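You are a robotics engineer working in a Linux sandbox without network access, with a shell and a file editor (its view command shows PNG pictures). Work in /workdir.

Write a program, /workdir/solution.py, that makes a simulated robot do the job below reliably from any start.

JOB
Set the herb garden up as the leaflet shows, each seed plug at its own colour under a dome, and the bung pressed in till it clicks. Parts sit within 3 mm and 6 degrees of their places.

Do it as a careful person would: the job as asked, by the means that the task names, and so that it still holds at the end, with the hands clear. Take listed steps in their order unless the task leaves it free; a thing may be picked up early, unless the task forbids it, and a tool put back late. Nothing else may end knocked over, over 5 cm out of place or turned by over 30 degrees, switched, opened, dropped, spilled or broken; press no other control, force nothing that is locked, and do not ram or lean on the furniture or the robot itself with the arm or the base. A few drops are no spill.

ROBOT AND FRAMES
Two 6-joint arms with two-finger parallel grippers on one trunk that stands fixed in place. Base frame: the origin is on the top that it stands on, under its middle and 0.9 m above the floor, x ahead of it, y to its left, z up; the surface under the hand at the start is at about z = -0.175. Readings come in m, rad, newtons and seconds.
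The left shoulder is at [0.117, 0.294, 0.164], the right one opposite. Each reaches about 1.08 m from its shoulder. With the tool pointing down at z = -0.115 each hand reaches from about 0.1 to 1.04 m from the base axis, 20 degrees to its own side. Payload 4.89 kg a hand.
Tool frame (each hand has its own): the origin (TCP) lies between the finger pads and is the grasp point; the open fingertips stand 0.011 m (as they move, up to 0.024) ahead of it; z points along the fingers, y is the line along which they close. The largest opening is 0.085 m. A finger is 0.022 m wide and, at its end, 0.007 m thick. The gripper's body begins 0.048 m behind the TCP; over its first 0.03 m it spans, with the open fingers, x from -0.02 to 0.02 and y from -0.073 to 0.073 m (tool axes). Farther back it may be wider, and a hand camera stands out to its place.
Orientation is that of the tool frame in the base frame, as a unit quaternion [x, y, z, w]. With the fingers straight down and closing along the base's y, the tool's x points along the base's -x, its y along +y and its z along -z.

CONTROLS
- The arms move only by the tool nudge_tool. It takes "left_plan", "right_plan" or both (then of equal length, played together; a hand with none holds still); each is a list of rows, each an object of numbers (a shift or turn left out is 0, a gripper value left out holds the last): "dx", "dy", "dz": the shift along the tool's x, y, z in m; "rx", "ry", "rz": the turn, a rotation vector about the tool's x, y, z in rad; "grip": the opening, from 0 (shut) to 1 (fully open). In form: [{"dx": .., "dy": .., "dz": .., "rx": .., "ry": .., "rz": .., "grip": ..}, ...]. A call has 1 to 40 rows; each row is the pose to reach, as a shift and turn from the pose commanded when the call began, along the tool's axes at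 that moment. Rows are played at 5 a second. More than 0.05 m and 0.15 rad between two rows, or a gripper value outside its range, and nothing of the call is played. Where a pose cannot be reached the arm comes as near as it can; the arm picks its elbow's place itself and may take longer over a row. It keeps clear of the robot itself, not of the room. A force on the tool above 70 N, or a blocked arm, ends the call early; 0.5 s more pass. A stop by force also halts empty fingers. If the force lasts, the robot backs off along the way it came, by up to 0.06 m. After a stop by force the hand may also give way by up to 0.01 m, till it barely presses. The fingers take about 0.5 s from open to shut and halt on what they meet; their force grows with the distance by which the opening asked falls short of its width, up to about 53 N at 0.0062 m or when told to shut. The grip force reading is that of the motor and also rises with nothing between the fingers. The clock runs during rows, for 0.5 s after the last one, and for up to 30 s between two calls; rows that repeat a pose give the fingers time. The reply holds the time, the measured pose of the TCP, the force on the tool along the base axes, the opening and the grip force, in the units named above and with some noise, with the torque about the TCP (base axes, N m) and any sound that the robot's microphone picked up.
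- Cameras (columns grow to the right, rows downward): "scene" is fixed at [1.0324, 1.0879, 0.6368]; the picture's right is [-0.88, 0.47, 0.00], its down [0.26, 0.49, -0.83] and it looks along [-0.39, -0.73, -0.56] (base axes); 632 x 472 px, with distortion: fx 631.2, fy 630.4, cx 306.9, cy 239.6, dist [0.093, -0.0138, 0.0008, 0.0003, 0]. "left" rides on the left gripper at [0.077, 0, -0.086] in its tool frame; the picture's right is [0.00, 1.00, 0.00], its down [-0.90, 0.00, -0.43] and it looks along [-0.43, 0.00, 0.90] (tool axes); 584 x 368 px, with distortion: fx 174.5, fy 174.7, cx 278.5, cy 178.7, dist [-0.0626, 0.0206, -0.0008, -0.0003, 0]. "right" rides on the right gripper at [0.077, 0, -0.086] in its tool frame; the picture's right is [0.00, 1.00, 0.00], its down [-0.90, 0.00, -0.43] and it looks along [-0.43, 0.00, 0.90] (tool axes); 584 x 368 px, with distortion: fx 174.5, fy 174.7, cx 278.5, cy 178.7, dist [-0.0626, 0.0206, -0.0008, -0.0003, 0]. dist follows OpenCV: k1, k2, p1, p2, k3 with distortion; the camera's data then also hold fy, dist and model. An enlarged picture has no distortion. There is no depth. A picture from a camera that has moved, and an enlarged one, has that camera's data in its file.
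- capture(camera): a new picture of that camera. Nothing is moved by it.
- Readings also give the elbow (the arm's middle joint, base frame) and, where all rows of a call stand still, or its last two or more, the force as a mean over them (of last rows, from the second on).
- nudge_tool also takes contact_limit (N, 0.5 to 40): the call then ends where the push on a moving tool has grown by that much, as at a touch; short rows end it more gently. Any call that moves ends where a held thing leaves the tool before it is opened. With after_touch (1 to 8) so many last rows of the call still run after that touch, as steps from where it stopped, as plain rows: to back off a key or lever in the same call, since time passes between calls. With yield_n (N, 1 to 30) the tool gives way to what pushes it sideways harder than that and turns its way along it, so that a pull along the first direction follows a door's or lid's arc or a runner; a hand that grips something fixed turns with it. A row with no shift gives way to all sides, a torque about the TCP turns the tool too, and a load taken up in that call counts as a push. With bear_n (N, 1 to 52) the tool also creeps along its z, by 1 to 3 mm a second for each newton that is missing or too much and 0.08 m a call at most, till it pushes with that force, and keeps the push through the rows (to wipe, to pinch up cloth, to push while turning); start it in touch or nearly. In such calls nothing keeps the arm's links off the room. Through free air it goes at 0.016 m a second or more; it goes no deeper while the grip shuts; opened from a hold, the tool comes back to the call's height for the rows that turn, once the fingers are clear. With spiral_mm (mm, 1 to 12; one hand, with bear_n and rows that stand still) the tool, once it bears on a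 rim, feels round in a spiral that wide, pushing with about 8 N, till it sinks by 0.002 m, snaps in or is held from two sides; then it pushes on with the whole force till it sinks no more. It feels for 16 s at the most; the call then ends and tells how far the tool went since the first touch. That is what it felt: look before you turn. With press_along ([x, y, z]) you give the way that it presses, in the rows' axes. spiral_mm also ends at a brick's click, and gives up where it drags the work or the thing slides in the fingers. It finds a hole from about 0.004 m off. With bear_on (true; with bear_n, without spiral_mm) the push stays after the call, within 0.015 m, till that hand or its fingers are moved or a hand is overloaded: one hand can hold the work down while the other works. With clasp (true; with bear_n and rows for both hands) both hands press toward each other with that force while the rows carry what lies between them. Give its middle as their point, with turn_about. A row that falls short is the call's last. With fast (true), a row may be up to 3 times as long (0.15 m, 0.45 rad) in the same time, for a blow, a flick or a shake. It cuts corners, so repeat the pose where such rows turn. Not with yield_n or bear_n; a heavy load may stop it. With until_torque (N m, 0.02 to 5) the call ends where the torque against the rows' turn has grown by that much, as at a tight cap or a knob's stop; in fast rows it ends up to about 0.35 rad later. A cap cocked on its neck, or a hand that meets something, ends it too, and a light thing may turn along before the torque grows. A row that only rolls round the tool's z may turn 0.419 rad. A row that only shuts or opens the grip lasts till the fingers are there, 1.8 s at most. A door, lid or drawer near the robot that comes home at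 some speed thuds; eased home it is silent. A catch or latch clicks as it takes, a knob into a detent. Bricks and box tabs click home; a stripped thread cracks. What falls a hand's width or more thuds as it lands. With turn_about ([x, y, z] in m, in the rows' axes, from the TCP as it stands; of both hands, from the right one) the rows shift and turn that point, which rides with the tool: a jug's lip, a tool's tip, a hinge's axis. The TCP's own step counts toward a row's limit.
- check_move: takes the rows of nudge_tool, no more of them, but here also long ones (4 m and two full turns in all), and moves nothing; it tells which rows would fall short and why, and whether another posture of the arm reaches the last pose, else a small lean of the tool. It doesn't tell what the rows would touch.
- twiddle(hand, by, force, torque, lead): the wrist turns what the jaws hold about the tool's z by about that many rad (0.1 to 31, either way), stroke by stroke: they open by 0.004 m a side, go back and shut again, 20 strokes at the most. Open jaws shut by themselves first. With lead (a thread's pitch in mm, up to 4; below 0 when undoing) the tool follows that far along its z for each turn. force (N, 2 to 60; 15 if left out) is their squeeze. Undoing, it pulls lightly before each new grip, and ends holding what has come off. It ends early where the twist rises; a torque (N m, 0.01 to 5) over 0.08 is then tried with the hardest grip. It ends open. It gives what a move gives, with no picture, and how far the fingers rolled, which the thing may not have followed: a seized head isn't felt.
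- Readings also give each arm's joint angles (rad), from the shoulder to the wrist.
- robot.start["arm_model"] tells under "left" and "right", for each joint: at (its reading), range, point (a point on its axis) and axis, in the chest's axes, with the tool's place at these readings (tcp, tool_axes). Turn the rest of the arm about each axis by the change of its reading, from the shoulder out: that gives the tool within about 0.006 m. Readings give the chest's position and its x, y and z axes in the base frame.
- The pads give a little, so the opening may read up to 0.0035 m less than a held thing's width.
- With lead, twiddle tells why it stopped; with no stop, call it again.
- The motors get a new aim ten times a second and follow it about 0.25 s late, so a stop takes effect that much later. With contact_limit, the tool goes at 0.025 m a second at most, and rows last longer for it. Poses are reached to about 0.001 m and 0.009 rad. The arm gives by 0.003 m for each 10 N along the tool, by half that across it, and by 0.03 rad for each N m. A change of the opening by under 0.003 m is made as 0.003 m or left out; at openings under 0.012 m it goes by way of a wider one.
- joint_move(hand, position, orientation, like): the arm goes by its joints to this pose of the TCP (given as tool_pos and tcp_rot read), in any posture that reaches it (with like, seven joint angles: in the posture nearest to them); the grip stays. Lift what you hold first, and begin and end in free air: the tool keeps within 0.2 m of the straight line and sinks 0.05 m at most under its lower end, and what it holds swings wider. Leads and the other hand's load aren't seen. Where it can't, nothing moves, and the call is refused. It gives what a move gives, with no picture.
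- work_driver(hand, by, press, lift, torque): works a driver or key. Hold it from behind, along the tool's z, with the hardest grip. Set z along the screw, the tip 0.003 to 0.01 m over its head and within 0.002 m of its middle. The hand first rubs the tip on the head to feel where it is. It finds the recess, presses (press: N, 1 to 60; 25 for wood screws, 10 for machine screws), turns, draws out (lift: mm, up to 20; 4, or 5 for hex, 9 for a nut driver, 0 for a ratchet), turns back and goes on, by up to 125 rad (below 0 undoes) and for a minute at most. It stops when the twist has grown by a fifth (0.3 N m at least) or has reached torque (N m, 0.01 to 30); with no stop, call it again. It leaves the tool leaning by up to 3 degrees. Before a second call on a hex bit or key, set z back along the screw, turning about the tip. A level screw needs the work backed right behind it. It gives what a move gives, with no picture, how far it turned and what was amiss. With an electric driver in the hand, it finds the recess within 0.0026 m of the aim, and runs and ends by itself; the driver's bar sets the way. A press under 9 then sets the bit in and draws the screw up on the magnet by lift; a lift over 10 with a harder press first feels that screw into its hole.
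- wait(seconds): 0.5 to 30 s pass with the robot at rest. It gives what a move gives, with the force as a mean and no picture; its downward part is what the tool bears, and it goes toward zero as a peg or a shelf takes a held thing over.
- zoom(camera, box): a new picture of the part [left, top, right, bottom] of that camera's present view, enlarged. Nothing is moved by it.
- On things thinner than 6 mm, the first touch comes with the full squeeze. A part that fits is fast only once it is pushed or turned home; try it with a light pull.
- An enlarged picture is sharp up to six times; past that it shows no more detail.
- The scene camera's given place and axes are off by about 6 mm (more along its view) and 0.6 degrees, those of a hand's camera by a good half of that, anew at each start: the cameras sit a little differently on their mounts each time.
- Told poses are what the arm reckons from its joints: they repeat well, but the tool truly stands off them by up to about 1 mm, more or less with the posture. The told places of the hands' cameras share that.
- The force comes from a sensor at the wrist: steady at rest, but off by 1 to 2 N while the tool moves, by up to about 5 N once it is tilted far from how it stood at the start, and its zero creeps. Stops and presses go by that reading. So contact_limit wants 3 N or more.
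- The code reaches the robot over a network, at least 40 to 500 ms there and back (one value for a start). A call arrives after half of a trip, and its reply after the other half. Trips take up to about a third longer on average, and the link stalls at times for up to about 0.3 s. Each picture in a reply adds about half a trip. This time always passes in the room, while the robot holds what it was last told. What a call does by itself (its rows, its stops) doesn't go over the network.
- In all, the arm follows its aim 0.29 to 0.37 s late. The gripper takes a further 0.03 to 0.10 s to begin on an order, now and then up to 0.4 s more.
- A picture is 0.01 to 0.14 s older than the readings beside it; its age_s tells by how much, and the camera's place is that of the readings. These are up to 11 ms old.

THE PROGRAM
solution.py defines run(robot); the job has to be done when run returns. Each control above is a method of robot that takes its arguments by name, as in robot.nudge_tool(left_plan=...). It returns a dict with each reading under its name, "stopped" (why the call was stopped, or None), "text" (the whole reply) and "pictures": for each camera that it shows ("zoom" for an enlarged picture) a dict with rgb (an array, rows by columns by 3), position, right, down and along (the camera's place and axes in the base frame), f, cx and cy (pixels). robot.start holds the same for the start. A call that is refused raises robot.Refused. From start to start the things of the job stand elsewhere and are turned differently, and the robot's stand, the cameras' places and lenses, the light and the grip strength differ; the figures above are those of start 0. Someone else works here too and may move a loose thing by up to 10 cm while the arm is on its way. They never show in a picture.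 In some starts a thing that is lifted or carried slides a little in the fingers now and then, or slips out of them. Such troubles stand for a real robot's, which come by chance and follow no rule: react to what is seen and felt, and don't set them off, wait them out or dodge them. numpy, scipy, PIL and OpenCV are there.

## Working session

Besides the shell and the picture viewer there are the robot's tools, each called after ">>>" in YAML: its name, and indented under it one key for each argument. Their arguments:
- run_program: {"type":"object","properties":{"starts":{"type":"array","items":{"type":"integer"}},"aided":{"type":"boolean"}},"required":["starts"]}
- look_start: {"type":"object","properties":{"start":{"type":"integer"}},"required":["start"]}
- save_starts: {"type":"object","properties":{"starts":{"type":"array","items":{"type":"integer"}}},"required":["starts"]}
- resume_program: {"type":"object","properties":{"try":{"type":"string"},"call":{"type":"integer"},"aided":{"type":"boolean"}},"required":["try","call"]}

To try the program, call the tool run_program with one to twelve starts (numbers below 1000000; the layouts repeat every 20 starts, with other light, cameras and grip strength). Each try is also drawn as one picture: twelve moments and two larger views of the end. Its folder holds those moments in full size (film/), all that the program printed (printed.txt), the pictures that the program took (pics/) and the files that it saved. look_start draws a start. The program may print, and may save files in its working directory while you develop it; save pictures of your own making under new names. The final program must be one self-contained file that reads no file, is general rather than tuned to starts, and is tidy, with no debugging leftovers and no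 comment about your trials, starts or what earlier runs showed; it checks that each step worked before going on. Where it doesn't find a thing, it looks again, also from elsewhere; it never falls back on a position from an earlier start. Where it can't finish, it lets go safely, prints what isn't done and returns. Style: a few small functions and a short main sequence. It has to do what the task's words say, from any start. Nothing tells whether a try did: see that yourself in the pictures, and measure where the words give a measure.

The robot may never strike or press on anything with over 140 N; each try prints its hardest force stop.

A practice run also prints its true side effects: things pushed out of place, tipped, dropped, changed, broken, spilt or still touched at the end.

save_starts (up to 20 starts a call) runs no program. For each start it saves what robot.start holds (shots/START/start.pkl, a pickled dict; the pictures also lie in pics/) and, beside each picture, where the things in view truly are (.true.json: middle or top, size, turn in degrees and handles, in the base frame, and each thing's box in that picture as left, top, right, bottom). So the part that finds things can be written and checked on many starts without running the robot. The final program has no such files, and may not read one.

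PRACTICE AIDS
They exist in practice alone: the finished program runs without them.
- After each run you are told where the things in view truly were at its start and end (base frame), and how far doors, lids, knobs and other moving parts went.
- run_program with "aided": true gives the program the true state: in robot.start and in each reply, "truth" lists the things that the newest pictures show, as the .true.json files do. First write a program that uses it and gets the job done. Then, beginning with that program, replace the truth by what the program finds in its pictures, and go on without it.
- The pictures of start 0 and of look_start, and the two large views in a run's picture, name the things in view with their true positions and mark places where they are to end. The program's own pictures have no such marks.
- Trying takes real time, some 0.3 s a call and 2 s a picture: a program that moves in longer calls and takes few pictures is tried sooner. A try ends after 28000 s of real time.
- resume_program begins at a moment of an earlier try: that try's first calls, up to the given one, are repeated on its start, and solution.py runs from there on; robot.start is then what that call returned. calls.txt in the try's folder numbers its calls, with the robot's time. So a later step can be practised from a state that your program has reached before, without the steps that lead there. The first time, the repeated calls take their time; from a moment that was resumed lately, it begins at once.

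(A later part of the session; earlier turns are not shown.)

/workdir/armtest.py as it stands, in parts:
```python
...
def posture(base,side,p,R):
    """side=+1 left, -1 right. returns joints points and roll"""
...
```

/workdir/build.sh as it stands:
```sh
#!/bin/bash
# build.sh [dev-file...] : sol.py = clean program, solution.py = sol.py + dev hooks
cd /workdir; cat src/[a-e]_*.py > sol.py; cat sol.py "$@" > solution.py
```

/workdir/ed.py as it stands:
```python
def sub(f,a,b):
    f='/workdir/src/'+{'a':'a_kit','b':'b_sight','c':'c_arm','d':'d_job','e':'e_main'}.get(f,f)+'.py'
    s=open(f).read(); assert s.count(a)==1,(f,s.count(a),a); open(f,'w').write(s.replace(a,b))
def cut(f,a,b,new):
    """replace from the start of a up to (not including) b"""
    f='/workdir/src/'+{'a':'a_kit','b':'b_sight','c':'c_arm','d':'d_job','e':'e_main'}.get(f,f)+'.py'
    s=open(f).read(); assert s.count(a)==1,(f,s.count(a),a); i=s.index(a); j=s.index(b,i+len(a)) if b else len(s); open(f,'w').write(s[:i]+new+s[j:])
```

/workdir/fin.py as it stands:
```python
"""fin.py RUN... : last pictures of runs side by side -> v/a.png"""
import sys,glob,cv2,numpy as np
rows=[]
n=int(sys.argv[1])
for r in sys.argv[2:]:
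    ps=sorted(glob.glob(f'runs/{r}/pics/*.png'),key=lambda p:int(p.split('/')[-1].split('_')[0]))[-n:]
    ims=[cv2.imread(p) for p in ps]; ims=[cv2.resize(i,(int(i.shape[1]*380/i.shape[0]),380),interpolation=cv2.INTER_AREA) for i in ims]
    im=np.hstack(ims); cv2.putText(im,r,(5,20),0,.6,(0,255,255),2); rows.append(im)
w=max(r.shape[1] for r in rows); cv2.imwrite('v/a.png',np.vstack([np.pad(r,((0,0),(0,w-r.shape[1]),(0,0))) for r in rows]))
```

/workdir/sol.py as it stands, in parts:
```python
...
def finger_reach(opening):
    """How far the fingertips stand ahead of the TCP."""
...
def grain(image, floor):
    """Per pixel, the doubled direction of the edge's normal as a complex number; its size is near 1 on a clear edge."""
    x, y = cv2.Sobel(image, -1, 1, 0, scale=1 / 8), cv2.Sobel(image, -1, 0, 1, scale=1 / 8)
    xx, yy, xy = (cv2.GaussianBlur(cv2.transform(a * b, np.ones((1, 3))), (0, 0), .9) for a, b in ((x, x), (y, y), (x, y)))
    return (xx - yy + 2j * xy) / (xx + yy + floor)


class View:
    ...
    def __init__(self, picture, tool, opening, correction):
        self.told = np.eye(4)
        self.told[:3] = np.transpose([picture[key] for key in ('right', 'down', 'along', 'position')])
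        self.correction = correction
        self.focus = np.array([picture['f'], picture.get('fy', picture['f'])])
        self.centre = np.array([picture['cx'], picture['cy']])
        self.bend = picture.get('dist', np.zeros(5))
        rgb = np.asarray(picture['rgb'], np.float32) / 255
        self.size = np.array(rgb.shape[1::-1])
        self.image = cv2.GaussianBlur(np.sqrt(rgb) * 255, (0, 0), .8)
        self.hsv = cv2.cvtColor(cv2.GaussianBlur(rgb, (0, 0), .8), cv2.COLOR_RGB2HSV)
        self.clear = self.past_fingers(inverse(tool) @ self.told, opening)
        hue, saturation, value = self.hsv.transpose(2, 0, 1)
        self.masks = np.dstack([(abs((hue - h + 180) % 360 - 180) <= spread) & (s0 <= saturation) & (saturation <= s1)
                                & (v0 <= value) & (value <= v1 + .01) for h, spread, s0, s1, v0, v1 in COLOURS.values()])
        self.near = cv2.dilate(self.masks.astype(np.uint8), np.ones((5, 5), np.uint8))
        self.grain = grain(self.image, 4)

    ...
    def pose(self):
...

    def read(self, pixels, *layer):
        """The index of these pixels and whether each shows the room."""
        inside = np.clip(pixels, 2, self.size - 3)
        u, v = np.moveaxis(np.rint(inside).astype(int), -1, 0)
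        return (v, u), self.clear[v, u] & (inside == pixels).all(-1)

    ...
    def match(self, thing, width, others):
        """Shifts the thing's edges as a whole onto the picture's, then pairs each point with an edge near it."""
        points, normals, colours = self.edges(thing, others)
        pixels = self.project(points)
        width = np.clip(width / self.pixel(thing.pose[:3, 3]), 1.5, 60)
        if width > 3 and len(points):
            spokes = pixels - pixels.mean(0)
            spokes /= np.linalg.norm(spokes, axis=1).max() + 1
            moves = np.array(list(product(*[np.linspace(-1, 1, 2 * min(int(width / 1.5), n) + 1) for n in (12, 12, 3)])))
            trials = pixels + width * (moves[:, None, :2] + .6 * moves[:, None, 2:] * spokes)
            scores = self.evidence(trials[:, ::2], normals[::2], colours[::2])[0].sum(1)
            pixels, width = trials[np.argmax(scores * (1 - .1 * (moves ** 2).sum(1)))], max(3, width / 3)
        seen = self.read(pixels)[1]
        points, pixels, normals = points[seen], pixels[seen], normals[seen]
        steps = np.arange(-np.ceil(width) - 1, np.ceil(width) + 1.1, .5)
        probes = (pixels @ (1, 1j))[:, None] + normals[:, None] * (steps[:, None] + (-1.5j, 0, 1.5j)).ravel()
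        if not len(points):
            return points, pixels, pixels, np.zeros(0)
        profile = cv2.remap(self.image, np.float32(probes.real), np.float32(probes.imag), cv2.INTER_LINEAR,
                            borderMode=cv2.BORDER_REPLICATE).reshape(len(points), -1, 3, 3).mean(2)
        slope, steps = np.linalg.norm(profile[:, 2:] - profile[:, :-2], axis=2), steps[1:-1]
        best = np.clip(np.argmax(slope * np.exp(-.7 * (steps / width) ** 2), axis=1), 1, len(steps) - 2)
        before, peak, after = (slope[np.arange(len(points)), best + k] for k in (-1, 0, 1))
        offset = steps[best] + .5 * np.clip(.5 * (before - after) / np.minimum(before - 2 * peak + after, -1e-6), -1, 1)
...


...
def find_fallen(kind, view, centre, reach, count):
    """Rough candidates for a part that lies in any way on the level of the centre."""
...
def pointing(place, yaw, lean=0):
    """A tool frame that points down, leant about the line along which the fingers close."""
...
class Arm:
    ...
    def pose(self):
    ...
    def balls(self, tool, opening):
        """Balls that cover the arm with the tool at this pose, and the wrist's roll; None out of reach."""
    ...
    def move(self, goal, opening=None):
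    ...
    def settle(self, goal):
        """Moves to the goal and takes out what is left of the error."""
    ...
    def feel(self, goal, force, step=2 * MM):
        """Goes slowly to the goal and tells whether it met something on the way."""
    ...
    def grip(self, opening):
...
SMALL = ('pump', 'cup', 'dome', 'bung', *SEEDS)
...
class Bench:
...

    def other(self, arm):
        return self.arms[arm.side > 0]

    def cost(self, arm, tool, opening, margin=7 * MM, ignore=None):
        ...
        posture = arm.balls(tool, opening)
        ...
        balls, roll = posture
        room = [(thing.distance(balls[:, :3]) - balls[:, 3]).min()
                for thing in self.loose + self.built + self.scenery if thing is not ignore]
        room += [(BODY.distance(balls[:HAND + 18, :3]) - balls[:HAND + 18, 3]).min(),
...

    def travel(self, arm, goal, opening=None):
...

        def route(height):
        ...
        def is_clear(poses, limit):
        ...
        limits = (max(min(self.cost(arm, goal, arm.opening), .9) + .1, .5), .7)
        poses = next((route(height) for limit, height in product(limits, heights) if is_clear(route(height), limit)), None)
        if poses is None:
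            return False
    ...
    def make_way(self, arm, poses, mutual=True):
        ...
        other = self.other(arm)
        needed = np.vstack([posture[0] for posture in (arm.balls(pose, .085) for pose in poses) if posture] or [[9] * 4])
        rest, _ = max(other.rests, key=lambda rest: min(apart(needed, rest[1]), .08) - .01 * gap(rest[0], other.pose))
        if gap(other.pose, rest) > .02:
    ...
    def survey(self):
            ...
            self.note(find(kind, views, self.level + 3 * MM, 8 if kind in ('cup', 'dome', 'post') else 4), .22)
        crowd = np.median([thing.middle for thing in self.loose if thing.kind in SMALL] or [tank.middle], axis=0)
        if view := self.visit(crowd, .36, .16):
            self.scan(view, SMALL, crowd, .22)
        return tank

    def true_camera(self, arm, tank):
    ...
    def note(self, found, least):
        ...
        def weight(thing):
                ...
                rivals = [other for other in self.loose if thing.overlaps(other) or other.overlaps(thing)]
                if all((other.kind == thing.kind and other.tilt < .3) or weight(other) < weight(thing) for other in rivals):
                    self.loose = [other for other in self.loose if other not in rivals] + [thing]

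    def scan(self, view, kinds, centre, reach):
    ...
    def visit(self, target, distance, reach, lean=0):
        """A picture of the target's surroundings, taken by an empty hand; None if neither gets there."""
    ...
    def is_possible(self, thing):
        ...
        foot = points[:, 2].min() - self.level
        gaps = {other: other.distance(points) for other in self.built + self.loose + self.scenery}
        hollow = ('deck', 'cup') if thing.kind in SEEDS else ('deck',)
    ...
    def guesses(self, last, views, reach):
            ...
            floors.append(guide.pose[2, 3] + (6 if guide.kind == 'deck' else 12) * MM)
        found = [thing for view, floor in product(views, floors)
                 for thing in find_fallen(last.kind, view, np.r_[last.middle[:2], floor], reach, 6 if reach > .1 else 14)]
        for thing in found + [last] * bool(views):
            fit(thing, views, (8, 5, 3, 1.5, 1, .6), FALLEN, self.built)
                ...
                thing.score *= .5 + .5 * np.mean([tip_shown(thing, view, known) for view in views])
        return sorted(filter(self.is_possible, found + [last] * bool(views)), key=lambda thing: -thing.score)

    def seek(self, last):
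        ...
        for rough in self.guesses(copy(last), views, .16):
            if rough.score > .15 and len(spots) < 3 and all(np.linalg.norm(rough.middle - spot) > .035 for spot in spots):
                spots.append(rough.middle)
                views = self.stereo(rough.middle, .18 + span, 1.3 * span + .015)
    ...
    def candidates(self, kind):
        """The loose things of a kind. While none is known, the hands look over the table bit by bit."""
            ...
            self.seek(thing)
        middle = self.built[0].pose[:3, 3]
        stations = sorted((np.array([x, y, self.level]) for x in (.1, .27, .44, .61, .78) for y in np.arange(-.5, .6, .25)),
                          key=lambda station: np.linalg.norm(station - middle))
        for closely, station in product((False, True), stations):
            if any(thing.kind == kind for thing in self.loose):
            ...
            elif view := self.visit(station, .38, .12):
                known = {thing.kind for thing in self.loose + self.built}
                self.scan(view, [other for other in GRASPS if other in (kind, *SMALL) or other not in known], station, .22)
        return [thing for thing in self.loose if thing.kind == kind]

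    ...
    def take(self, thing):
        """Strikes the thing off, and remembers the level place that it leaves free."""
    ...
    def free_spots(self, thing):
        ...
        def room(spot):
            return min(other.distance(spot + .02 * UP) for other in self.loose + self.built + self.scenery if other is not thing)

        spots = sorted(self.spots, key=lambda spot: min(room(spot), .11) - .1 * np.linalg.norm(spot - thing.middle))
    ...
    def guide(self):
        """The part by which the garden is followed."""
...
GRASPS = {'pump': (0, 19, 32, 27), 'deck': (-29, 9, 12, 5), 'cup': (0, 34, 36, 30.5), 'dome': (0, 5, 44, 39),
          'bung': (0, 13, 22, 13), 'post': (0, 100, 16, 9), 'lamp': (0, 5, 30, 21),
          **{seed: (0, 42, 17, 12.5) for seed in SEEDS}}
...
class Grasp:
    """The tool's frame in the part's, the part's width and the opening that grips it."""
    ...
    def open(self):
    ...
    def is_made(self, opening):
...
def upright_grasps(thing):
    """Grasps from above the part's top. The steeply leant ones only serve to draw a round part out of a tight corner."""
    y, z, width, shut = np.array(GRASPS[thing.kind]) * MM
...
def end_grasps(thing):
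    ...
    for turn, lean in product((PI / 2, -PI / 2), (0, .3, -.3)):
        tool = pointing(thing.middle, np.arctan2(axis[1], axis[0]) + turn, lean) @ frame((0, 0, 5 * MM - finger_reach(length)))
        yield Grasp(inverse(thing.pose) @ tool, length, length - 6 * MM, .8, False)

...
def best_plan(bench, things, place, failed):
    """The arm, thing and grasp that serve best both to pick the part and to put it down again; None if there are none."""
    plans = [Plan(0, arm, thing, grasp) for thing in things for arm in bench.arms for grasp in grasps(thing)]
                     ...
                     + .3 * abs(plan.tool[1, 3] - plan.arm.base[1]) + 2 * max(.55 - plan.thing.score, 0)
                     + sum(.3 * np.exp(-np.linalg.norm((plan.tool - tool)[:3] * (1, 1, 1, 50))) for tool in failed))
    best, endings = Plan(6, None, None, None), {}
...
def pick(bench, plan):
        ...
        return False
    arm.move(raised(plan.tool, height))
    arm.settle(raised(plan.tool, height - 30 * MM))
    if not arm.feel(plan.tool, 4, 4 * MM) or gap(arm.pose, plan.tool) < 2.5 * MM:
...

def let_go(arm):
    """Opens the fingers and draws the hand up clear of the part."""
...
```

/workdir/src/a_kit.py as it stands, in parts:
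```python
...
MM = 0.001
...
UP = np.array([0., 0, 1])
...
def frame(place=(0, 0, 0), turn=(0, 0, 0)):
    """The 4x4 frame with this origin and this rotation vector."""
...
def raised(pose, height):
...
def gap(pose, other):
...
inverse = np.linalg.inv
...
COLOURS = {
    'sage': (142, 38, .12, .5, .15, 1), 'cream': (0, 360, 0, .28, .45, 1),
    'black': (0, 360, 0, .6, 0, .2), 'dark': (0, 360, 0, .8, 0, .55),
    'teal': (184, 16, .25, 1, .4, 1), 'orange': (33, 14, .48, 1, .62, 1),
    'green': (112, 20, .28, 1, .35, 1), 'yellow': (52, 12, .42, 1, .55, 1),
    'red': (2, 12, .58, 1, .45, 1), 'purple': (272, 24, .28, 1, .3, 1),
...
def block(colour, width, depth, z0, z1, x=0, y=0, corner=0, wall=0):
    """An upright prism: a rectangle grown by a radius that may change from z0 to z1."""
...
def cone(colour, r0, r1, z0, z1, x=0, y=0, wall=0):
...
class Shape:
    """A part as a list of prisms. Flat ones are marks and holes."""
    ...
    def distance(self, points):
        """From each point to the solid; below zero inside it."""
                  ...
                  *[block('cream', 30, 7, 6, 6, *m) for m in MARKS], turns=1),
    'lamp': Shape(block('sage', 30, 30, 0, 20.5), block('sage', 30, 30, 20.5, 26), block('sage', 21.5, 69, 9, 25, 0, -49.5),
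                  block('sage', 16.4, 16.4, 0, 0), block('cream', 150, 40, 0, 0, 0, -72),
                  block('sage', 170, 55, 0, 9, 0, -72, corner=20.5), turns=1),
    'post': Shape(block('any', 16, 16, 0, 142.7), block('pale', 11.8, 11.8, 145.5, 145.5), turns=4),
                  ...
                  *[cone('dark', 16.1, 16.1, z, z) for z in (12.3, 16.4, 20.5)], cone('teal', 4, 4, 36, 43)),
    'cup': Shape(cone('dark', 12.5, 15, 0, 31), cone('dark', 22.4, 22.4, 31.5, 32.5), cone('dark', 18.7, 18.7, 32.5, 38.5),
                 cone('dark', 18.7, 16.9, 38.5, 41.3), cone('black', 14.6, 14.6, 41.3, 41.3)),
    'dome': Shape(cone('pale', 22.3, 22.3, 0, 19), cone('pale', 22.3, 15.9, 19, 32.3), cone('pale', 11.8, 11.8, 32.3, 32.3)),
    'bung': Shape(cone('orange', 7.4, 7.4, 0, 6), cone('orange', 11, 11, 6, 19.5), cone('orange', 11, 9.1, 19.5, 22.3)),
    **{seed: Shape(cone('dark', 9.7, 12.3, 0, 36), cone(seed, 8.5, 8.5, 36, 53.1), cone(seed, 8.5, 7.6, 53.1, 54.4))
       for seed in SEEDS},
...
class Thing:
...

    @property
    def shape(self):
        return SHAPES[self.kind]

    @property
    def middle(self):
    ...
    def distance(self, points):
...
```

```bash
cd /workdir && python - <<'E'
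from ed import *
# --- behaviour
sub('d','''        crowd = np.median([thing.middle for thing in self.loose if thing.kind in SMALL] or [tank.middle], axis=0)
        if view := self.visit(crowd, .36, .16):
            self.scan(view, SMALL, crowd, .22)
        return tank
''','''        self.take_stock()
        return tank

    def take_stock(self):
        """Looks closer at the crowd of small parts and at faint finds. The tall post must be known from the outset."""
        crowd = np.median([thing.middle for thing in self.loose if thing.kind in SMALL] or [self.guide.middle], axis=0)
        if view := self.visit(crowd, .36, .16):
            self.scan(view, SMALL, crowd, .22)
        while faint := next((thing for thing in self.loose if thing.score < .33), None):
            self.loose.remove(faint)
            if view := self.visit(faint.middle, .36, .16):
                self.scan(view, self.wanted(faint.kind), faint.middle, .22)
        self.candidates('post')

    def wanted(self, kind):
        """The kinds worth looking for beside this one: the small ones, and any of which none is known."""
        known = {thing.kind for thing in self.loose + self.built}
        return [other for other in GRASPS if other in (kind, *SMALL) or other not in known]
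''')
sub('d','''                known = {thing.kind for thing in self.loose + self.built}
                self.scan(view, [other for other in GRASPS if other in (kind, *SMALL) or other not in known], station, .22)
''','''                self.scan(view, self.wanted(kind), station, .22)
''')
sub('e',"sum(.3 * np.exp(-np.linalg.norm((plan.tool - tool)[:3] * (1, 1, 1, 50))) for tool in failed))","sum(.9 * np.exp(-3 * np.linalg.norm((plan.tool - tool)[:3] * (1, 1, 1, 50))) for tool in failed))")
cut('e','''    arm.move(raised(plan.tool, height))
    arm.settle(raised(plan.tool, height - 30 * MM))''','def let_go','''    above, outlook = raised(plan.tool, height), arm.pose
    if arm.move(above) and gap(arm.pose, above) < 3 * MM:
        arm.settle(raised(above, -30 * MM))
        if not arm.feel(plan.tool, 4, 4 * MM) or gap(arm.pose, plan.tool) < 2.5 * MM:
            arm.grip(grasp.shut)
            if grasp.is_made(arm.opening):
                bench.take(thing)
                arm.held, arm.grasp, arm.origin, arm.hold = thing, grasp, arm.pose, inverse(arm.pose) @ thing.pose
                arm.hold[1, 3] = inverse(grasp.tool)[1, 3]
                return True
            arm.grip(grasp.open)
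        arm.move(above)
    arm.move(outlook)
    return False


''')
# --- tidy
sub('b','def read(self, pixels, *layer):','def read(self, pixels):')
sub('a','''    'lamp': Shape(block('sage', 30, 30, 0, 20.5), block('sage', 30, 30, 20.5, 26), block('sage', 21.5, 69, 9, 25, 0, -49.5),
                  block('sage', 16.4, 16.4, 0, 0), block('cream', 150, 40, 0, 0, 0, -72),
                  block('sage', 170, 55, 0, 9, 0, -72, corner=20.5), turns=1),''','''    'lamp': Shape(block('sage', 30, 30, 0, 20.5), block('sage', 30, 30, 20.5, 26),
                  block('sage', 21.5, 69, 9, 25, 0, -49.5), block('sage', 16.4, 16.4, 0, 0),
                  block('cream', 150, 40, 0, 0, 0, -72), block('sage', 170, 55, 0, 9, 0, -72, corner=20.5), turns=1),''')
sub('a','''    'cup': Shape(cone('dark', 12.5, 15, 0, 31), cone('dark', 22.4, 22.4, 31.5, 32.5), cone('dark', 18.7, 18.7, 32.5, 38.5),
                 cone('dark', 18.7, 16.9, 38.5, 41.3), cone('black', 14.6, 14.6, 41.3, 41.3)),
    'dome': Shape(cone('pale', 22.3, 22.3, 0, 19), cone('pale', 22.3, 15.9, 19, 32.3), cone('pale', 11.8, 11.8, 32.3, 32.3)),''','''    'cup': Shape(cone('dark', 12.5, 15, 0, 31), cone('dark', 22.4, 22.4, 31.5, 32.5),
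                 cone('dark', 18.7, 18.7, 32.5, 38.5), cone('dark', 18.7, 16.9, 38.5, 41.3),
                 cone('black', 14.6, 14.6, 41.3, 41.3)),
    'dome': Shape(cone('pale', 22.3, 22.3, 0, 19), cone('pale', 22.3, 15.9, 19, 32.3),
                  cone('pale', 11.8, 11.8, 32.3, 32.3)),''')
sub('b','''    xx, yy, xy = (cv2.GaussianBlur(cv2.transform(a * b, np.ones((1, 3))), (0, 0), .9) for a, b in ((x, x), (y, y), (x, y)))''','''    xx, yy, xy = (cv2.GaussianBlur(cv2.transform(term, np.ones((1, 3))), (0, 0), .9) for term in (x * x, y * y, x * y))''')
sub('b','''                                & (v0 <= value) & (value <= v1 + .01) for h, spread, s0, s1, v0, v1 in COLOURS.values()])''','''                                & (v0 <= value) & (value <= v1 + .01)
                                for h, spread, s0, s1, v0, v1 in COLOURS.values()])''')
sub('b','''            moves = np.array(list(product(*[np.linspace(-1, 1, 2 * min(int(width / 1.5), n) + 1) for n in (12, 12, 3)])))
''','''            ranges = [np.linspace(-1, 1, 2 * min(int(width / 1.5), most) + 1) for most in (12, 12, 3)]
            moves = np.array(list(product(*ranges)))
''')
sub('b','''            total = total + grain(cv2.remap(image, pixels, None, cv2.INTER_LINEAR, borderMode=cv2.BORDER_REPLICATE), 12) \\
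                * (cv2.remap(near, pixels, None, cv2.INTER_NEAREST) > .1) * seen
''','''            plane = cv2.remap(image, pixels, None, cv2.INTER_LINEAR, borderMode=cv2.BORDER_REPLICATE)
            total = total + grain(plane, 12) * (cv2.remap(near, pixels, None, cv2.INTER_NEAREST) > .1) * seen
''')
sub('d','''        poses = next((route(height) for limit, height in product(limits, heights) if is_clear(route(height), limit)), None)
''','''        routes = (route(height) for limit, height in product(limits, heights) if is_clear(route(height), limit))
        poses = next(routes, None)
''')
sub('d','''        needed = np.vstack([posture[0] for posture in (arm.balls(pose, .085) for pose in poses) if posture] or [[9] * 4])
''','''        needed = np.vstack([posture[0] for pose in poses if (posture := arm.balls(pose, .085))] or [[9] * 4])
''')
sub('d','''                if all((other.kind == thing.kind and other.tilt < .3) or weight(other) < weight(thing) for other in rivals):
''','''                if all((other.kind == thing.kind and other.tilt < .3) or weight(other) < weight(thing)
                       for other in rivals):
''')
sub('d','''        found = [thing for view, floor in product(views, floors)
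                 for thing in find_fallen(last.kind, view, np.r_[last.middle[:2], floor], reach, 6 if reach > .1 else 14)]
        for thing in found + [last] * bool(views):''','''        count = 6 if reach > .1 else 14
        found = [thing for view, floor in product(views, floors)
                 for thing in find_fallen(last.kind, view, np.r_[last.middle[:2], floor], reach, count)]
        found += [last] if views else []
        for thing in found:''')
sub('d',"filter(self.is_possible, found + [last] * bool(views))","filter(self.is_possible, found)")
sub('d','''            if rough.score > .15 and len(spots) < 3 and all(np.linalg.norm(rough.middle - spot) > .035 for spot in spots):
''','''            is_new = all(np.linalg.norm(rough.middle - spot) > .035 for spot in spots)
            if is_new and rough.score > .15 and len(spots) < 3:
''')
sub('d','''        middle = self.built[0].pose[:3, 3]
        stations = sorted((np.array([x, y, self.level]) for x in (.1, .27, .44, .61, .78) for y in np.arange(-.5, .6, .25)),
                          key=lambda station: np.linalg.norm(station - middle))
''','''        stations = sorted(map(np.array, product((.1, .27, .44, .61, .78), (-.5, -.25, 0, .25, .5), [self.level])),
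                          key=lambda station: np.linalg.norm(station - self.built[0].pose[:3, 3]))
''')
sub('d','''            return min(other.distance(spot + .02 * UP) for other in self.loose + self.built + self.scenery if other is not thing)
''','''            return min(other.distance(spot + .02 * UP) for other in self.things if other is not thing)
''')
sub('d','''        room = [(thing.distance(balls[:, :3]) - balls[:, 3]).min()
                for thing in self.loose + self.built + self.scenery if thing is not ignore]''','''        room = [(thing.distance(balls[:, :3]) - balls[:, 3]).min() for thing in self.things if thing is not ignore]''')
sub('d',"for other in self.built + self.loose + self.scenery}","for other in self.things}")
sub('d','''    def other(self, arm):''','''    @property
    def things(self):
        return self.loose + self.built + self.scenery

    def other(self, arm):''')
sub('e','''    """Grasps from above the part's top. The steeply leant ones only serve to draw a round part out of a tight corner."""''','''    """Grasps from above the part's top. Steeply leant ones only serve to draw a round part out of a tight corner."""''')
sub('e','''        tool = pointing(thing.middle, np.arctan2(axis[1], axis[0]) + turn, lean) @ frame((0, 0, 5 * MM - finger_reach(length)))
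        yield Grasp(inverse(thing.pose) @ tool, length, length - 6 * MM, .8, False)''','''        tips = pointing(thing.middle, np.arctan2(axis[1], axis[0]) + turn, lean)
        tool = tips @ frame((0, 0, 5 * MM - finger_reach(length)))
        yield Grasp(inverse(thing.pose) @ tool, length, length - 6 * MM, .8, False)''')
sub('e','''    """The arm, thing and grasp that serve best both to pick the part and to put it down again; None if there are none."""''','''    """The arm, thing and grasp that serve best both to pick the part and to put it down again, if there are any."""''')
E
tail -c 200 src/a_kit.py | cat -A | tail -4; ./build.sh dev.py; awk 'length>120{print FILENAME": "FNR": "length": "$0}' src/*.py; python -c "import sol"; cat dry.py | head -40
```

```text
        axis = carry(self.pose, np.linspace(.1, .9, 7)[:, None] * UP * self.shape.rims[:, 2].max())$
        return other.distance(axis).min() < 2 * MM$
$
$

def steps(bench, _steps=steps):
    if bench.arms[0].pose[2, 3] > .22:
        yield from (p for p in _steps(bench) if p.kind in ('pump', 'deck', 'bung', 'post', 'lamp'))
        return
    global colours_of
    colours_of = lambda *a: SEEDS
    tank = bench.survey(); bench.survey = lambda: tank; bench.regard = lambda: None
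    say('survey t %.0f' % bench.arms[0].readings['t'], 'tank', _f(tank.pose), 'rests', [len(a.rests) for a in bench.arms])
    for t in bench.loose + bench.scenery: say('  loose', t.kind, _f(t.pose), round(t.score, 2))
    have = Counter(t.kind for t in bench.loose)
    say('LACK', dict(Counter(KIT) - have), 'EXTRA', dict(have - Counter(KIT)))
    for kind in ('pump', 'bung', 'post', 'lamp', 'deck', *SEEDS):
        if not have[kind]: say('SOUGHT', kind, [_f(t.pose) for t in bench.candidates(kind)], 't %.0f' % bench.arms[0].readings['t'])
    keep = list(bench.loose)
    b = copy(bench); b.loose = [copy(t) for t in bench.loose]; b.built = list(bench.built); b.spots = list(bench.spots)
    for place in _steps(b):
        say('DRY', place.kind)
        for _ in range(2):
            things = [t for t in b.loose if t.kind == place.kind]
            plan = best_plan(b, things, place, []) if things else None
            if plan is None: t = things[0] if things else Thing(place.kind, np.eye(4)); break
            t = plan.thing
            if plan.rest is None: break
            b.take(t); t.pose = plan.rest @ inverse(plan.grasp.tool); b.loose.append(t)
        if t in b.loose: b.take(t)
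        t.pose = place.poses()[0]; place.thing = t; b.built.append(t)
```

```bash
cd /workdir && python - <<'E'
import glob
for i,f in enumerate(sorted(glob.glob('src/[a-e]_*.py'))):
    s=open(f).read().strip('\n')+'\n'
    open(f,'w').write(('\n\n' if i else '')+s)
E
./build.sh dev.py; python -c "import sol"; grep -n -B4 '^# ------' sol.py | head -50
```

```text
27-class Slipped(Exception):
28-    """A part has left the fingers; the arguments are the poses from which it may have fallen."""
29-
30-
31:# ---------------------------------------------------------------- frames
--
68-
69-inverse = np.linalg.inv
70-
71-
72:# ---------------------------------------------------------------- the kit
--
235-        axis = carry(self.pose, np.linspace(.1, .9, 7)[:, None] * UP * self.shape.rims[:, 2].max())
236-        return other.distance(axis).min() < 2 * MM
237-
238-
239:# ---------------------------------------------------------------- sight
--
606-        scores[alike, max(row - 5, 0):row + 6, max(column - 5, 0):column + 6] = 0
607-    return found
608-
609-
610:# ---------------------------------------------------------------- arms
--
792-        tool = pointing((0, 0, 0), yaw, lean)
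793-        return frame(target - carry(tool @ self.mount, distance * np.array([0, -.34, .94]))) @ tool
794-
795-
796:# ---------------------------------------------------------------- the table
--
1098-def apart(balls, others):
1099-    return (np.linalg.norm(balls[:, None, :3] - others[:, :3], axis=2) - balls[:, 3:] - others[:, 3]).min()
1100-
1101-
1102:# ---------------------------------------------------------------- grasps
--
1282-        best = min(best, plan, key=lambda plan: plan.cost)
1283-    return best if best.arm else None
1284-
1285-
1286:# ---------------------------------------------------------------- picking and placing
```

>>> run_program:
  starts: [51,26,28,29]

```text
start 51: the program ran to its end; ended at 1594 s after 605 calls; force stops 3, the hardest at 93 N; side effects: none; picture: runs/023_start51/film.png
truly, at the start (base frame, m): herb garden tank middle [0.253, 0.08, 0.035], turned 15.0 degrees; little water pump middle [0.206, 0.308, 0.026], turned -92.0 degrees; planting deck middle [0.412, 0.4, 0.017], turned -92.0 degrees; black net cup middle [0.446, -0.109, 0.025], turned -90.0 degrees; basil seed plug middle [0.372, -0.237, 0.031], turned -90.0 degrees; clear sprouting dome middle [0.446, -0.301, 0.021], turned -90.0 degrees; black net cup middle [0.446, -0.237, 0.025], turned -90.0 degrees; chive seed plug middle [0.059, -0.157, 0.027], turned 56.0 degrees; clear sprouting dome middle [0.372, -0.109, 0.021], turned -90.0 degrees; black net cup middle [0.372, -0.173, 0.025], turned -90.0 degrees; dill seed plug middle [0.446, -0.173, 0.031], turned -90.0 degrees; clear sprouting dome middle [0.298, -0.237, 0.021], turned -90.0 degrees; black net cup middle [0.372, -0.301, 0.025], turned -90.0 degrees; mint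 seed plug middle [0.27, -0.181, 0.031], turned -34.0 degrees; clear sprouting dome middle [0.224, -0.109, 0.021], turned -90.0 degrees; black net cup middle [0.298, -0.109, 0.025], turned -90.0 degrees
truly, at the end (base frame, m): herb garden tank middle [0.253, 0.08, 0.035], turned 15.0 degrees; planting deck middle [0.258, 0.063, 0.075], turned 15.0 degrees; black net cup middle [0.309, 0.05, 0.059], turned -61.0 degrees; basil seed plug middle [0.163, 0.062, 0.069], turned -74.0 degrees; clear sprouting dome middle [0.221, 0.026, 0.088], turned -60.0 degrees; black net cup middle [0.339, 0.11, 0.059], turned -38.0 degrees; chive seed plug middle [0.222, 0.026, 0.069], turned 119.0 degrees; clear sprouting dome middle [0.339, 0.11, 0.088], turned -74.0 degrees; black net cup middle [0.221, 0.026, 0.059], turned -47.0 degrees; dill seed plug middle [0.251, 0.087, 0.069], turned -43.0 degrees; clear sprouting dome middle [0.252, 0.086, 0.088], turned -45.0 degrees; black net cup middle [0.251, 0.086, 0.059], turned -20.0 degrees; mint seed plug middle [0.309, 0.05, 0.069], turned -18.0 degrees; clear sprouting dome middle [0.163, 0.062, 0.088], turned -75.0 degrees; black net cup middle [0.162, 0.062, 0.059], turned -45.0 degrees; thyme seed plug middle [0.339, 0.109, 0.069], turned -35.0 degrees
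Stopped: the post could not be picked up. Not done: 1 x post, 1 x lamp
real 2425 s cpu 437 s

start 26: the program ran to its end; ended at 1037 s after 481 calls; force stops 0; side effects: none; picture: runs/023_start26/film.png
truly, at the start (base frame, m): herb garden tank middle [0.584, 0.032, -0.14], turned -165.0 degrees; little water pump middle [0.617, -0.164, -0.149], turned 94.0 degrees; planting deck middle [0.422, -0.277, -0.158], turned 94.0 degrees; black net cup middle [0.404, 0.259, -0.15], turned 90.0 degrees; basil seed plug middle [0.478, 0.387, -0.144], turned 90.0 degrees; clear sprouting dome middle [0.404, 0.451, -0.154], turned 90.0 degrees; black net cup middle [0.404, 0.387, -0.15], turned 90.0 degrees; chive seed plug middle [0.646, 0.388, -0.144], turned -99.0 degrees; clear sprouting dome middle [0.478, 0.259, -0.154], turned 90.0 degrees; black net cup middle [0.478, 0.323, -0.15], turned 90.0 degrees; dill seed plug middle [0.404, 0.323, -0.144], turned 90.0 degrees; clear sprouting dome middle [0.552, 0.387, -0.154], turned 90.0 degrees; black net cup middle [0.478, 0.451, -0.15], turned 90.0 degrees; mint seed plug middle [0.563, 0.326, -0.144], turned -151.0 degrees; clear sprouting dome middle [0.626, 0.259, -0.154], turned 90.0 degrees; black net cup middle [0.552, 0.259, -0.15], turned 90.0 degrees
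truly, at the end (base frame, m): herb garden tank middle [0.584, 0.032, -0.14], turned -165.0 degrees; little water pump middle [0.638, 0.064, -0.141], turned 168.0 degrees; planting deck middle [0.579, 0.048, -0.1], turned -164.0 degrees; black net cup middle [0.529, 0.06, -0.116], turned 60.0 degrees; basil seed plug middle [0.677, 0.048, -0.106], turned 64.0 degrees; clear sprouting dome middle [0.587, 0.025, -0.087], turned 31.0 degrees; black net cup middle [0.676, 0.048, -0.116], turned 60.0 degrees; chive seed plug middle [0.617, 0.085, -0.106], turned -129.0 degrees; clear sprouting dome middle [0.53, 0.06, -0.087], turned 90.0 degrees; black net cup middle [0.498, 0.0, -0.116], turned 76.0 degrees; dill seed plug middle [0.587, 0.024, -0.106], turned 60.0 degrees; clear sprouting dome middle [0.498, -0.001, -0.087], turned 46.0 degrees; black net cup middle [0.587, 0.025, -0.116], turned 31.0 degrees; mint seed plug middle [0.529, 0.059, -0.106], turned 179.0 degrees; clear sprouting dome middle [0.618, 0.085, -0.087], turned 105.0 degrees; black net cup middle [0.618, 0.085, -0.116], turned 76.0 degrees
real 1656 s cpu 157 s

start 28: the program ran to its end; ended at 1273 s after 559 calls; force stops 0; side effects: none; picture: runs/023_start28/film.png
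truly, at the start (base frame, m): herb garden tank middle [0.518, -0.046, -0.14], turned -17.0 degrees; little water pump middle [0.64, -0.255, -0.149], turned 91.0 degrees; planting deck middle [0.44, -0.359, -0.158], turned 91.0 degrees; black net cup middle [0.404, 0.159, -0.15], turned 90.0 degrees; basil seed plug middle [0.478, 0.287, -0.144], turned 90.0 degrees; clear sprouting dome middle [0.404, 0.351, -0.154], turned 90.0 degrees; black net cup middle [0.404, 0.287, -0.15], turned 90.0 degrees; chive seed plug middle [0.788, 0.261, -0.148], turned 10.0 degrees; clear sprouting dome middle [0.478, 0.159, -0.154], turned 90.0 degrees; black net cup middle [0.478, 0.223, -0.15], turned 90.0 degrees; dill seed plug middle [0.404, 0.223, -0.144], turned 90.0 degrees; clear sprouting dome middle [0.552, 0.287, -0.154], turned 90.0 degrees; black net cup middle [0.478, 0.351, -0.15], turned 90.0 degrees; mint seed plug middle [0.552, 0.223, -0.144], turned 90.0 degrees; clear sprouting dome middle [0.626, 0.159, -0.154], turned 90.0 degrees; black net cup middle [0.552, 0.159, -0.15], turned 90.0 degrees
truly, at the end (base frame, m): herb garden tank middle [0.518, -0.046, -0.14], turned -17.0 degrees; planting deck middle [0.513, -0.063, -0.1], turned -17.0 degrees; black net cup middle [0.461, -0.075, -0.116], turned 62.0 degrees; basil seed plug middle [0.433, -0.014, -0.106], turned 59.0 degrees; clear sprouting dome middle [0.433, -0.014, -0.087], turned 43.0 degrees; black net cup middle [0.551, -0.101, -0.116], turned 41.0 degrees; chive seed plug middle [0.461, -0.075, -0.106], turned -22.0 degrees; clear sprouting dome middle [0.61, -0.067, -0.087], turned 74.0 degrees; black net cup middle [0.52, -0.04, -0.116], turned 75.0 degrees; dill seed plug middle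 [0.52, -0.041, -0.106], turned 74.0 degrees; clear sprouting dome middle [0.52, -0.04, -0.087], turned 21.0 degrees; black net cup middle [0.433, -0.014, -0.116], turned 43.0 degrees; mint seed plug middle [0.551, -0.102, -0.106], turned 59.0 degrees; clear sprouting dome middle [0.462, -0.075, -0.087], turned 89.0 degrees; black net cup middle [0.609, -0.067, -0.116], turned 75.0 degrees; thyme seed plug middle [0.61, -0.067, -0.106], turned 58.0 degrees
real 2084 s cpu 297 s

start 29: the program ran to its end; ended at 1133 s after 497 calls; force stops 0; side effects: none; picture: runs/023_start29/film.png
truly, at the start (base frame, m): herb garden tank middle [0.525, 0.048, -0.14], turned 162.0 degrees; little water pump middle [0.623, -0.136, -0.149], turned 90.0 degrees; planting deck middle [0.422, -0.237, -0.158], turned 90.0 degrees; black net cup middle [0.404, 0.259, -0.15], turned 90.0 degrees; basil seed plug middle [0.478, 0.387, -0.144], turned 90.0 degrees; clear sprouting dome middle [0.404, 0.451, -0.154], turned 90.0 degrees; black net cup middle [0.404, 0.387, -0.15], turned 90.0 degrees; chive seed plug middle [0.811, 0.306, -0.148], turned 131.0 degrees; clear sprouting dome middle [0.478, 0.259, -0.154], turned 90.0 degrees; black net cup middle [0.478, 0.323, -0.15], turned 90.0 degrees; dill seed plug middle [0.404, 0.323, -0.144], turned 90.0 degrees; clear sprouting dome middle [0.552, 0.387, -0.154], turned 90.0 degrees; black net cup middle [0.478, 0.451, -0.15], turned 90.0 degrees; mint seed plug middle [0.594, 0.332, -0.144], turned -36.0 degrees; clear sprouting dome middle [0.626, 0.259, -0.154], turned 90.0 degrees; black net cup middle [0.552, 0.259, -0.15], turned 90.0 degrees
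truly, at the end (base frame, m): herb garden tank middle [0.525, 0.048, -0.14], turned 162.0 degrees; little water pump middle [0.587, 0.046, -0.141], turned -4.0 degrees; planting deck middle [0.53, 0.064, -0.1], turned 162.0 degrees; black net cup middle [0.583, 0.075, -0.116], turned 72.0 degrees; basil seed plug middle [0.612, 0.012, -0.106], turned 69.0 degrees; clear sprouting dome middle [0.612, 0.011, -0.087], turned 44.0 degrees; black net cup middle [0.611, 0.012, -0.116], turned 69.0 degrees; chive seed plug middle [0.582, 0.075, -0.106], turned 113.0 degrees; clear sprouting dome middle [0.496, 0.103, -0.087], turned 72.0 degrees; black net cup middle [0.523, 0.041, -0.116], turned 57.0 degrees; dill seed plug middle [0.524, 0.041, -0.106], turned 57.0 degrees; clear sprouting dome middle [0.524, 0.041, -0.087], turned 11.0 degrees; black net cup middle [0.495, 0.103, -0.116], turned 47.0 degrees; mint seed plug middle [0.495, 0.102, -0.106], turned -56.0 degrees; clear sprouting dome middle [0.583, 0.075, -0.087], turned 72.0 degrees; black net cup middle [0.436, 0.071, -0.116], turned 57.0 degrees
real 1907 s cpu 166 s
```

```bash
cd /workdir; python sm.py 023_start51 023_start26 023_start28 023_start29 | cut -c1-190; python fin.py 1 023_start51 023_start26 023_start28 023_start29
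```

```text
##### 023_start51
== pump (-60, 0, 12) cpu 67 call 53
  plan cost 0.49 left (206.7 307.7 2.6) y0 t0.0 tool [211.4 303.0 47.7] y-45 l20 of 1
  #74 t214 left  [212.8 299.1 147.2] F [-0.1 0.4 -0.1] open 26.0 0.2 the held thing left the tool
  SEEK 0 pump [20] [212.2 312.8 22.3] t165 0.71 | [212.5 312.9 24.0] t164 0.71
    CLOSE 1 pump [21] [214.8 313.2 25.2] t2 0.74 | [211.0 314.3 19.4] t161 0.66
  plan cost 0.40 left (214.1 313.1 3.8) y-0 t1.8 tool [222.1 313.3 48.6] y0 l22 of 1
  plan cost 0.43 left (214.4 312.8 3.2) y-0 t1.8 tool [219.1 307.3 48.2] y-60 l21 of 1
  sits pump True in tank (-59.2 0.4 12.0) y0 t0.0
== purple (0, 0, 3) cpu 148 call 300
  plan cost 0.28 right (59.2 -157.7 3.9) y0 t0.0 tool [56.2 -156.0 71.9] y150 l10 of 1
  plan cost 0.29 right (59.2 -157.7 3.9) y0 t0.0 tool [56.2 -156.0 71.9] y-30 l-10 of 1
  plan cost 0.36 right (59.2 -157.7 3.9) y0 t0.0 tool [62.6 -157.7 71.9] y-0 l10 of 1
  #318 t762 right bear_n=10 spiral_mm=3 [222.6 27.1 109.4] F [2.4 -1.5 7.2] open 15.1 10.7  !! {'the right tool went since the first touch': [-0.0008, -0.0012, -0.006]}
  sits purple True in tank (-45.0 -26.8 41.0) y-0 t0.0
== bung (100, -38, 0) cpu 218 call 446
  plan cost 0.57 left (192.6 374.1 5.0) y0 t0.0 tool [203.1 374.1 43.0] y-0 l32 of 1 REST [217.0 307.6 40.1] y-0 l32
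  plan cost 0.66 left (185.7 362.7 6.5) y0 t0.0 tool [194.8 357.4 44.5] y-30 l32 of 1 REST [423.9 338.0 40.6] y-0 l32
  #461 t1095 left  [357.0 332.8 123.8] F [0.4 1.2 0.4] open 12.3 0.1 the held thing left the tool 
  SEEK 2 bung [78, 79] [321.3 381.9 11.4] t1 0.61 | [321.7 380.1 12.5] t30 0.40
    CLOSE 3 bung [80, 81] [321.2 382.4 14.4] t179 0.68 | [321.2 382.4 14.4] t179 0.68
  plan cost 1.50 left (321.1 382.2 25.5) y180 t178.6 tool [338.4 365.0 26.6] y-45 l60 of 1 REST [416.7 445.5 37.8] y90 l-31
  SEEK 4 bung [83, 84] [411.9 457.8 14.6] t30 0.45 | [412.2 457.7 14.5] t29 0.44
    CLOSE 5 bung [85, 86] [411.3 459.3 15.2] t90 0.51 | [411.3 459.1 19.2] t161 0.37
  plan cost 0.70 left (411.2 448.1 15.1) y82 t89.6 tool [411.4 483.0 27.7] y90 l60 of 1 REST [416.7 445.5 37.5] y90 l-29
  plan cost 0.66 left (411.8 447.2 13.9) y83 t89.6 tool [411.6 470.9 31.3] y-90 l-32 of 1 REST [427.2 410.2 26.3] y45 l58
  SEEK 6 bung [89, 90] [416.0 400.2 15.6] t3 0.41 | [414.6 399.0 8.2] t2 0.37
    CLOSE 7 bung [91, 92] [416.4 400.2 14.1] t0 0.56 | [416.6 400.3 14.6] t0 0.55
  plan cost 0.07 left (416.3 400.2 3.0) y-103 t0.5 tool [416.7 400.2 40.1] y17 l0 of 1
  sits bung True in tank (100.4 -38.5 62.0) y-0 t0.0
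== post (0, 83, 45) cpu 324 call 550
  SEEK 8 post [98, 99] [429.0 -70.5 19.7] t92 0.41 | [559.5 -207.7 7.9] t91 0.35
    CLOSE 9 post [100, 101] [420.9 -75.5 9.7] t93 0.31 | [415.5 -78.8 26.8] t80 0.30
    CLOSE 10 post [102, 103] [531.9 -242.9 19.0] t81 0.30 | [542.6 -220.4 20.1] t90 0.27
    CLOSE 11 post [104, 105] [287.8 13.9 29.5] t77 0.38 | [321.9 23.8 84.6] t78 0.31
  plan cost 3.00 left (590.4 95.3 3.7) y3 t0.0 tool [579.8 94.6 129.0] y3 l-32 of 1
  plan cost 1.25 left (669.9 119.7 3.9) y-0 t0.0 tool [669.9 134.3 126.0] y90 l46 of 1
  SEEK 12 post [110, 111] [629.2 104.6 12.0] t87 0.53 | [610.3 33.4 32.1] t77 0.42
    CLOSE 13 post [112] [622.3 50.5 22.1] t77 0.44 | [627.7 104.8 14.1] t86 0.44
  plan cost 0.93 left (551.8 43.0 5.9) y24 t77.1 tool [672.8 55.9 43.0] y6 l46 of 1
  plan cost 1.83 left (551.8 43.0 5.9) y24 t77.1 tool [672.8 55.9 43.0] y6 l46 of 1
  plan cost 2.73 left (551.8 43.0 5.9) y24 t77.1 tool [672.8 55.9 43.0] y6 l46 of 1
  plan cost 3.63 left (551.8 43.0 5.9) y24 t77.1 tool [672.8 55.9 43.0] y6 l46 of 1
  plan cost 4.53 left (551.8 43.0 5.9) y24 t77.1 tool [672.8 55.9 43.0] y6 l46 of 1
  plan cost 5.43 left (551.8 43.0 5.9) y24 t77.1 tool [672.8 55.9 43.0] y6 l46 of 1
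  NO PLAN [('post', '(551.8 43.0 5.9) y24 t77.1')]
  SEEK 14 post [113] [523.2 39.4 6.5] t90 0.61 | [622.7 103.1 27.4] t76 0.60
    CLOSE 15 post [114, 115] [516.7 31.4 9.3] t89 0.39 | [516.8 40.1 8.0] t87 0.35
    CLOSE 16 post [116] [621.5 106.9 25.9] t75 0.53 | [621.2 107.0 26.5] t75 0.51
  plan cost 0.73 left (551.3 104.7 7.2) y-37 t75.1 tool [671.9 108.5 48.2] y2 l46 of 1
  plan cost 1.63 left (551.3 104.7 7.2) y-37 t75.1 tool [671.9 108.5 48.2] y2 l46 of 1
END t 1594 tank (257.0 63.8 0.9) y15 t0.0
##### 023_start26
== lamp (0, 0, 125) cpu 155 call 452
END t 1037 tank (578.2 48.3 -174.8) y-164 t0.0
##### 023_start28
== pump (-60, 0, 12) cpu 65 call 58
  #76 t212 right bear_n=10 spiral_mm=3 [457.8 -43.2 -121.1] F [0.2 0.3 1.5] open 31.6 29.7 it sank and bears again, or is held from two sides !! {'the right tool went sin
== deck (0, 0, 62) cpu 69 call 82
  #92 t240 right  [470.3 -358.6 -46.1] F [-0.3 -0.1 0.0] open 5.3 0.0 the held thing left the tool
  SEEK 0 deck [24, 25] [441.6 -358.2 -158.0] t0 0.87 | [441.6 -358.2 -158.0] t0 0.87
    CLOSE 1 deck [26, 27] [441.4 -358.4 -157.5] t0 0.85 | [441.4 -358.4 -157.5] t0 0.85
  plan cost 0.02 right (441.4 -358.4 -170.3) y91 t0.1 tool [470.4 -357.9 -136.7] y1 l0 of 1
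  sits deck True in tank (-0.0 0.0 62.0) y-0 t0.0
== cup (46, -26, -24) cpu 124 call 200
  plan cost 0.07 left (404.3 286.4 -171.9) y0 t0.0 tool [404.3 286.4 -114.9] y-75 l0 of 1
  plan cost 0.02 left (475.4 356.5 -170.3) y0 t0.0 tool [475.4 356.5 -113.3] y15 l0 of 1
  sits cup True in tank (47.4 -26.1 38.0) y0 t0.0
== lamp (0, 0, 125) cpu 206 call 489
  #499 t1080 right  [573.0 -193.6 6.9] F [-1.0 -0.6 1.0] open 20.8 0.0 the held thing left the tool
  SEEK 2 lamp [87, 88] [504.3 -201.5 -153.4] t10 0.64 | [504.3 -201.4 -153.1] t9 0.63
    CLOSE 3 lamp [89, 90] [504.5 -201.5 -152.3] t8 0.63 | [504.5 -201.5 -152.3] t8 0.63
  plan cost 0.25 right (668.4 -390.2 -171.3) y-89 t0.0 tool [668.4 -390.2 -142.7] y1 l0 of 2
  SEEK 4 lamp [95, 96] [557.3 -241.9 -159.5] t179 0.05 | [669.3 -568.2 -144.0] t177 0.05
  plan cost 1.10 right (472.8 -161.4 -171.6) y44 t0.0 tool [482.5 -171.4 -145.1] y-46 l46 of 1
  sits lamp True in tank (-0.0 79.5 170.0) y-0 t0.0
END t 1273 tank (513.3 -62.8 -174.8) y-16 t0.0
##### 023_start29
== pump (-60, 0, 12) cpu 66 call 49
  plan cost 0.27 right (623.7 -136.4 -172.7) y0 t0.0 tool [626.0 -134.1 -128.7] y45 l10 of 1
  plan cost 0.68 right (597.3 -150.8 -173.7) y0 t0.0 tool [600.6 -156.6 -128.7] y120 l-20 of 1
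  sits pump True in tank (-60.0 -0.0 12.0) y0 t0.0
== cup (46, -26, -24) cpu 104 call 190
  #211 t512 left bear_n=10 spiral_mm=3 [492.3 101.3 -80.1] F [1.0 1.9 0.2] open 33.6 22.9 it sank and bears again, or is held from two sides !! {'the left tool went since
== dome (0, 0, 32.5) cpu 126 call 315
  #334 t788 left bear_n=10 spiral_mm=3 [613.2 11.1 -76.7] F [1.3 3.8 9.7] open 44.7 34.4  !! {'the left tool went since the first touch': [-0.0004, 0.0001, -0.0013]}
== bung (100, -38, 0) cpu 156 call 416
  plan cost 0.05 right (726.8 -348.7 -172.9) y0 t0.0 tool [726.8 -348.7 -135.8] y-75 l0 of 1
  sits bung True in tank (99.7 -37.3 62.0) y0 t0.0
== lamp (0, 0, 125) cpu 163 call 469
END t 1132 tank (529.4 65.4 -174.9) y162 t0.0
```

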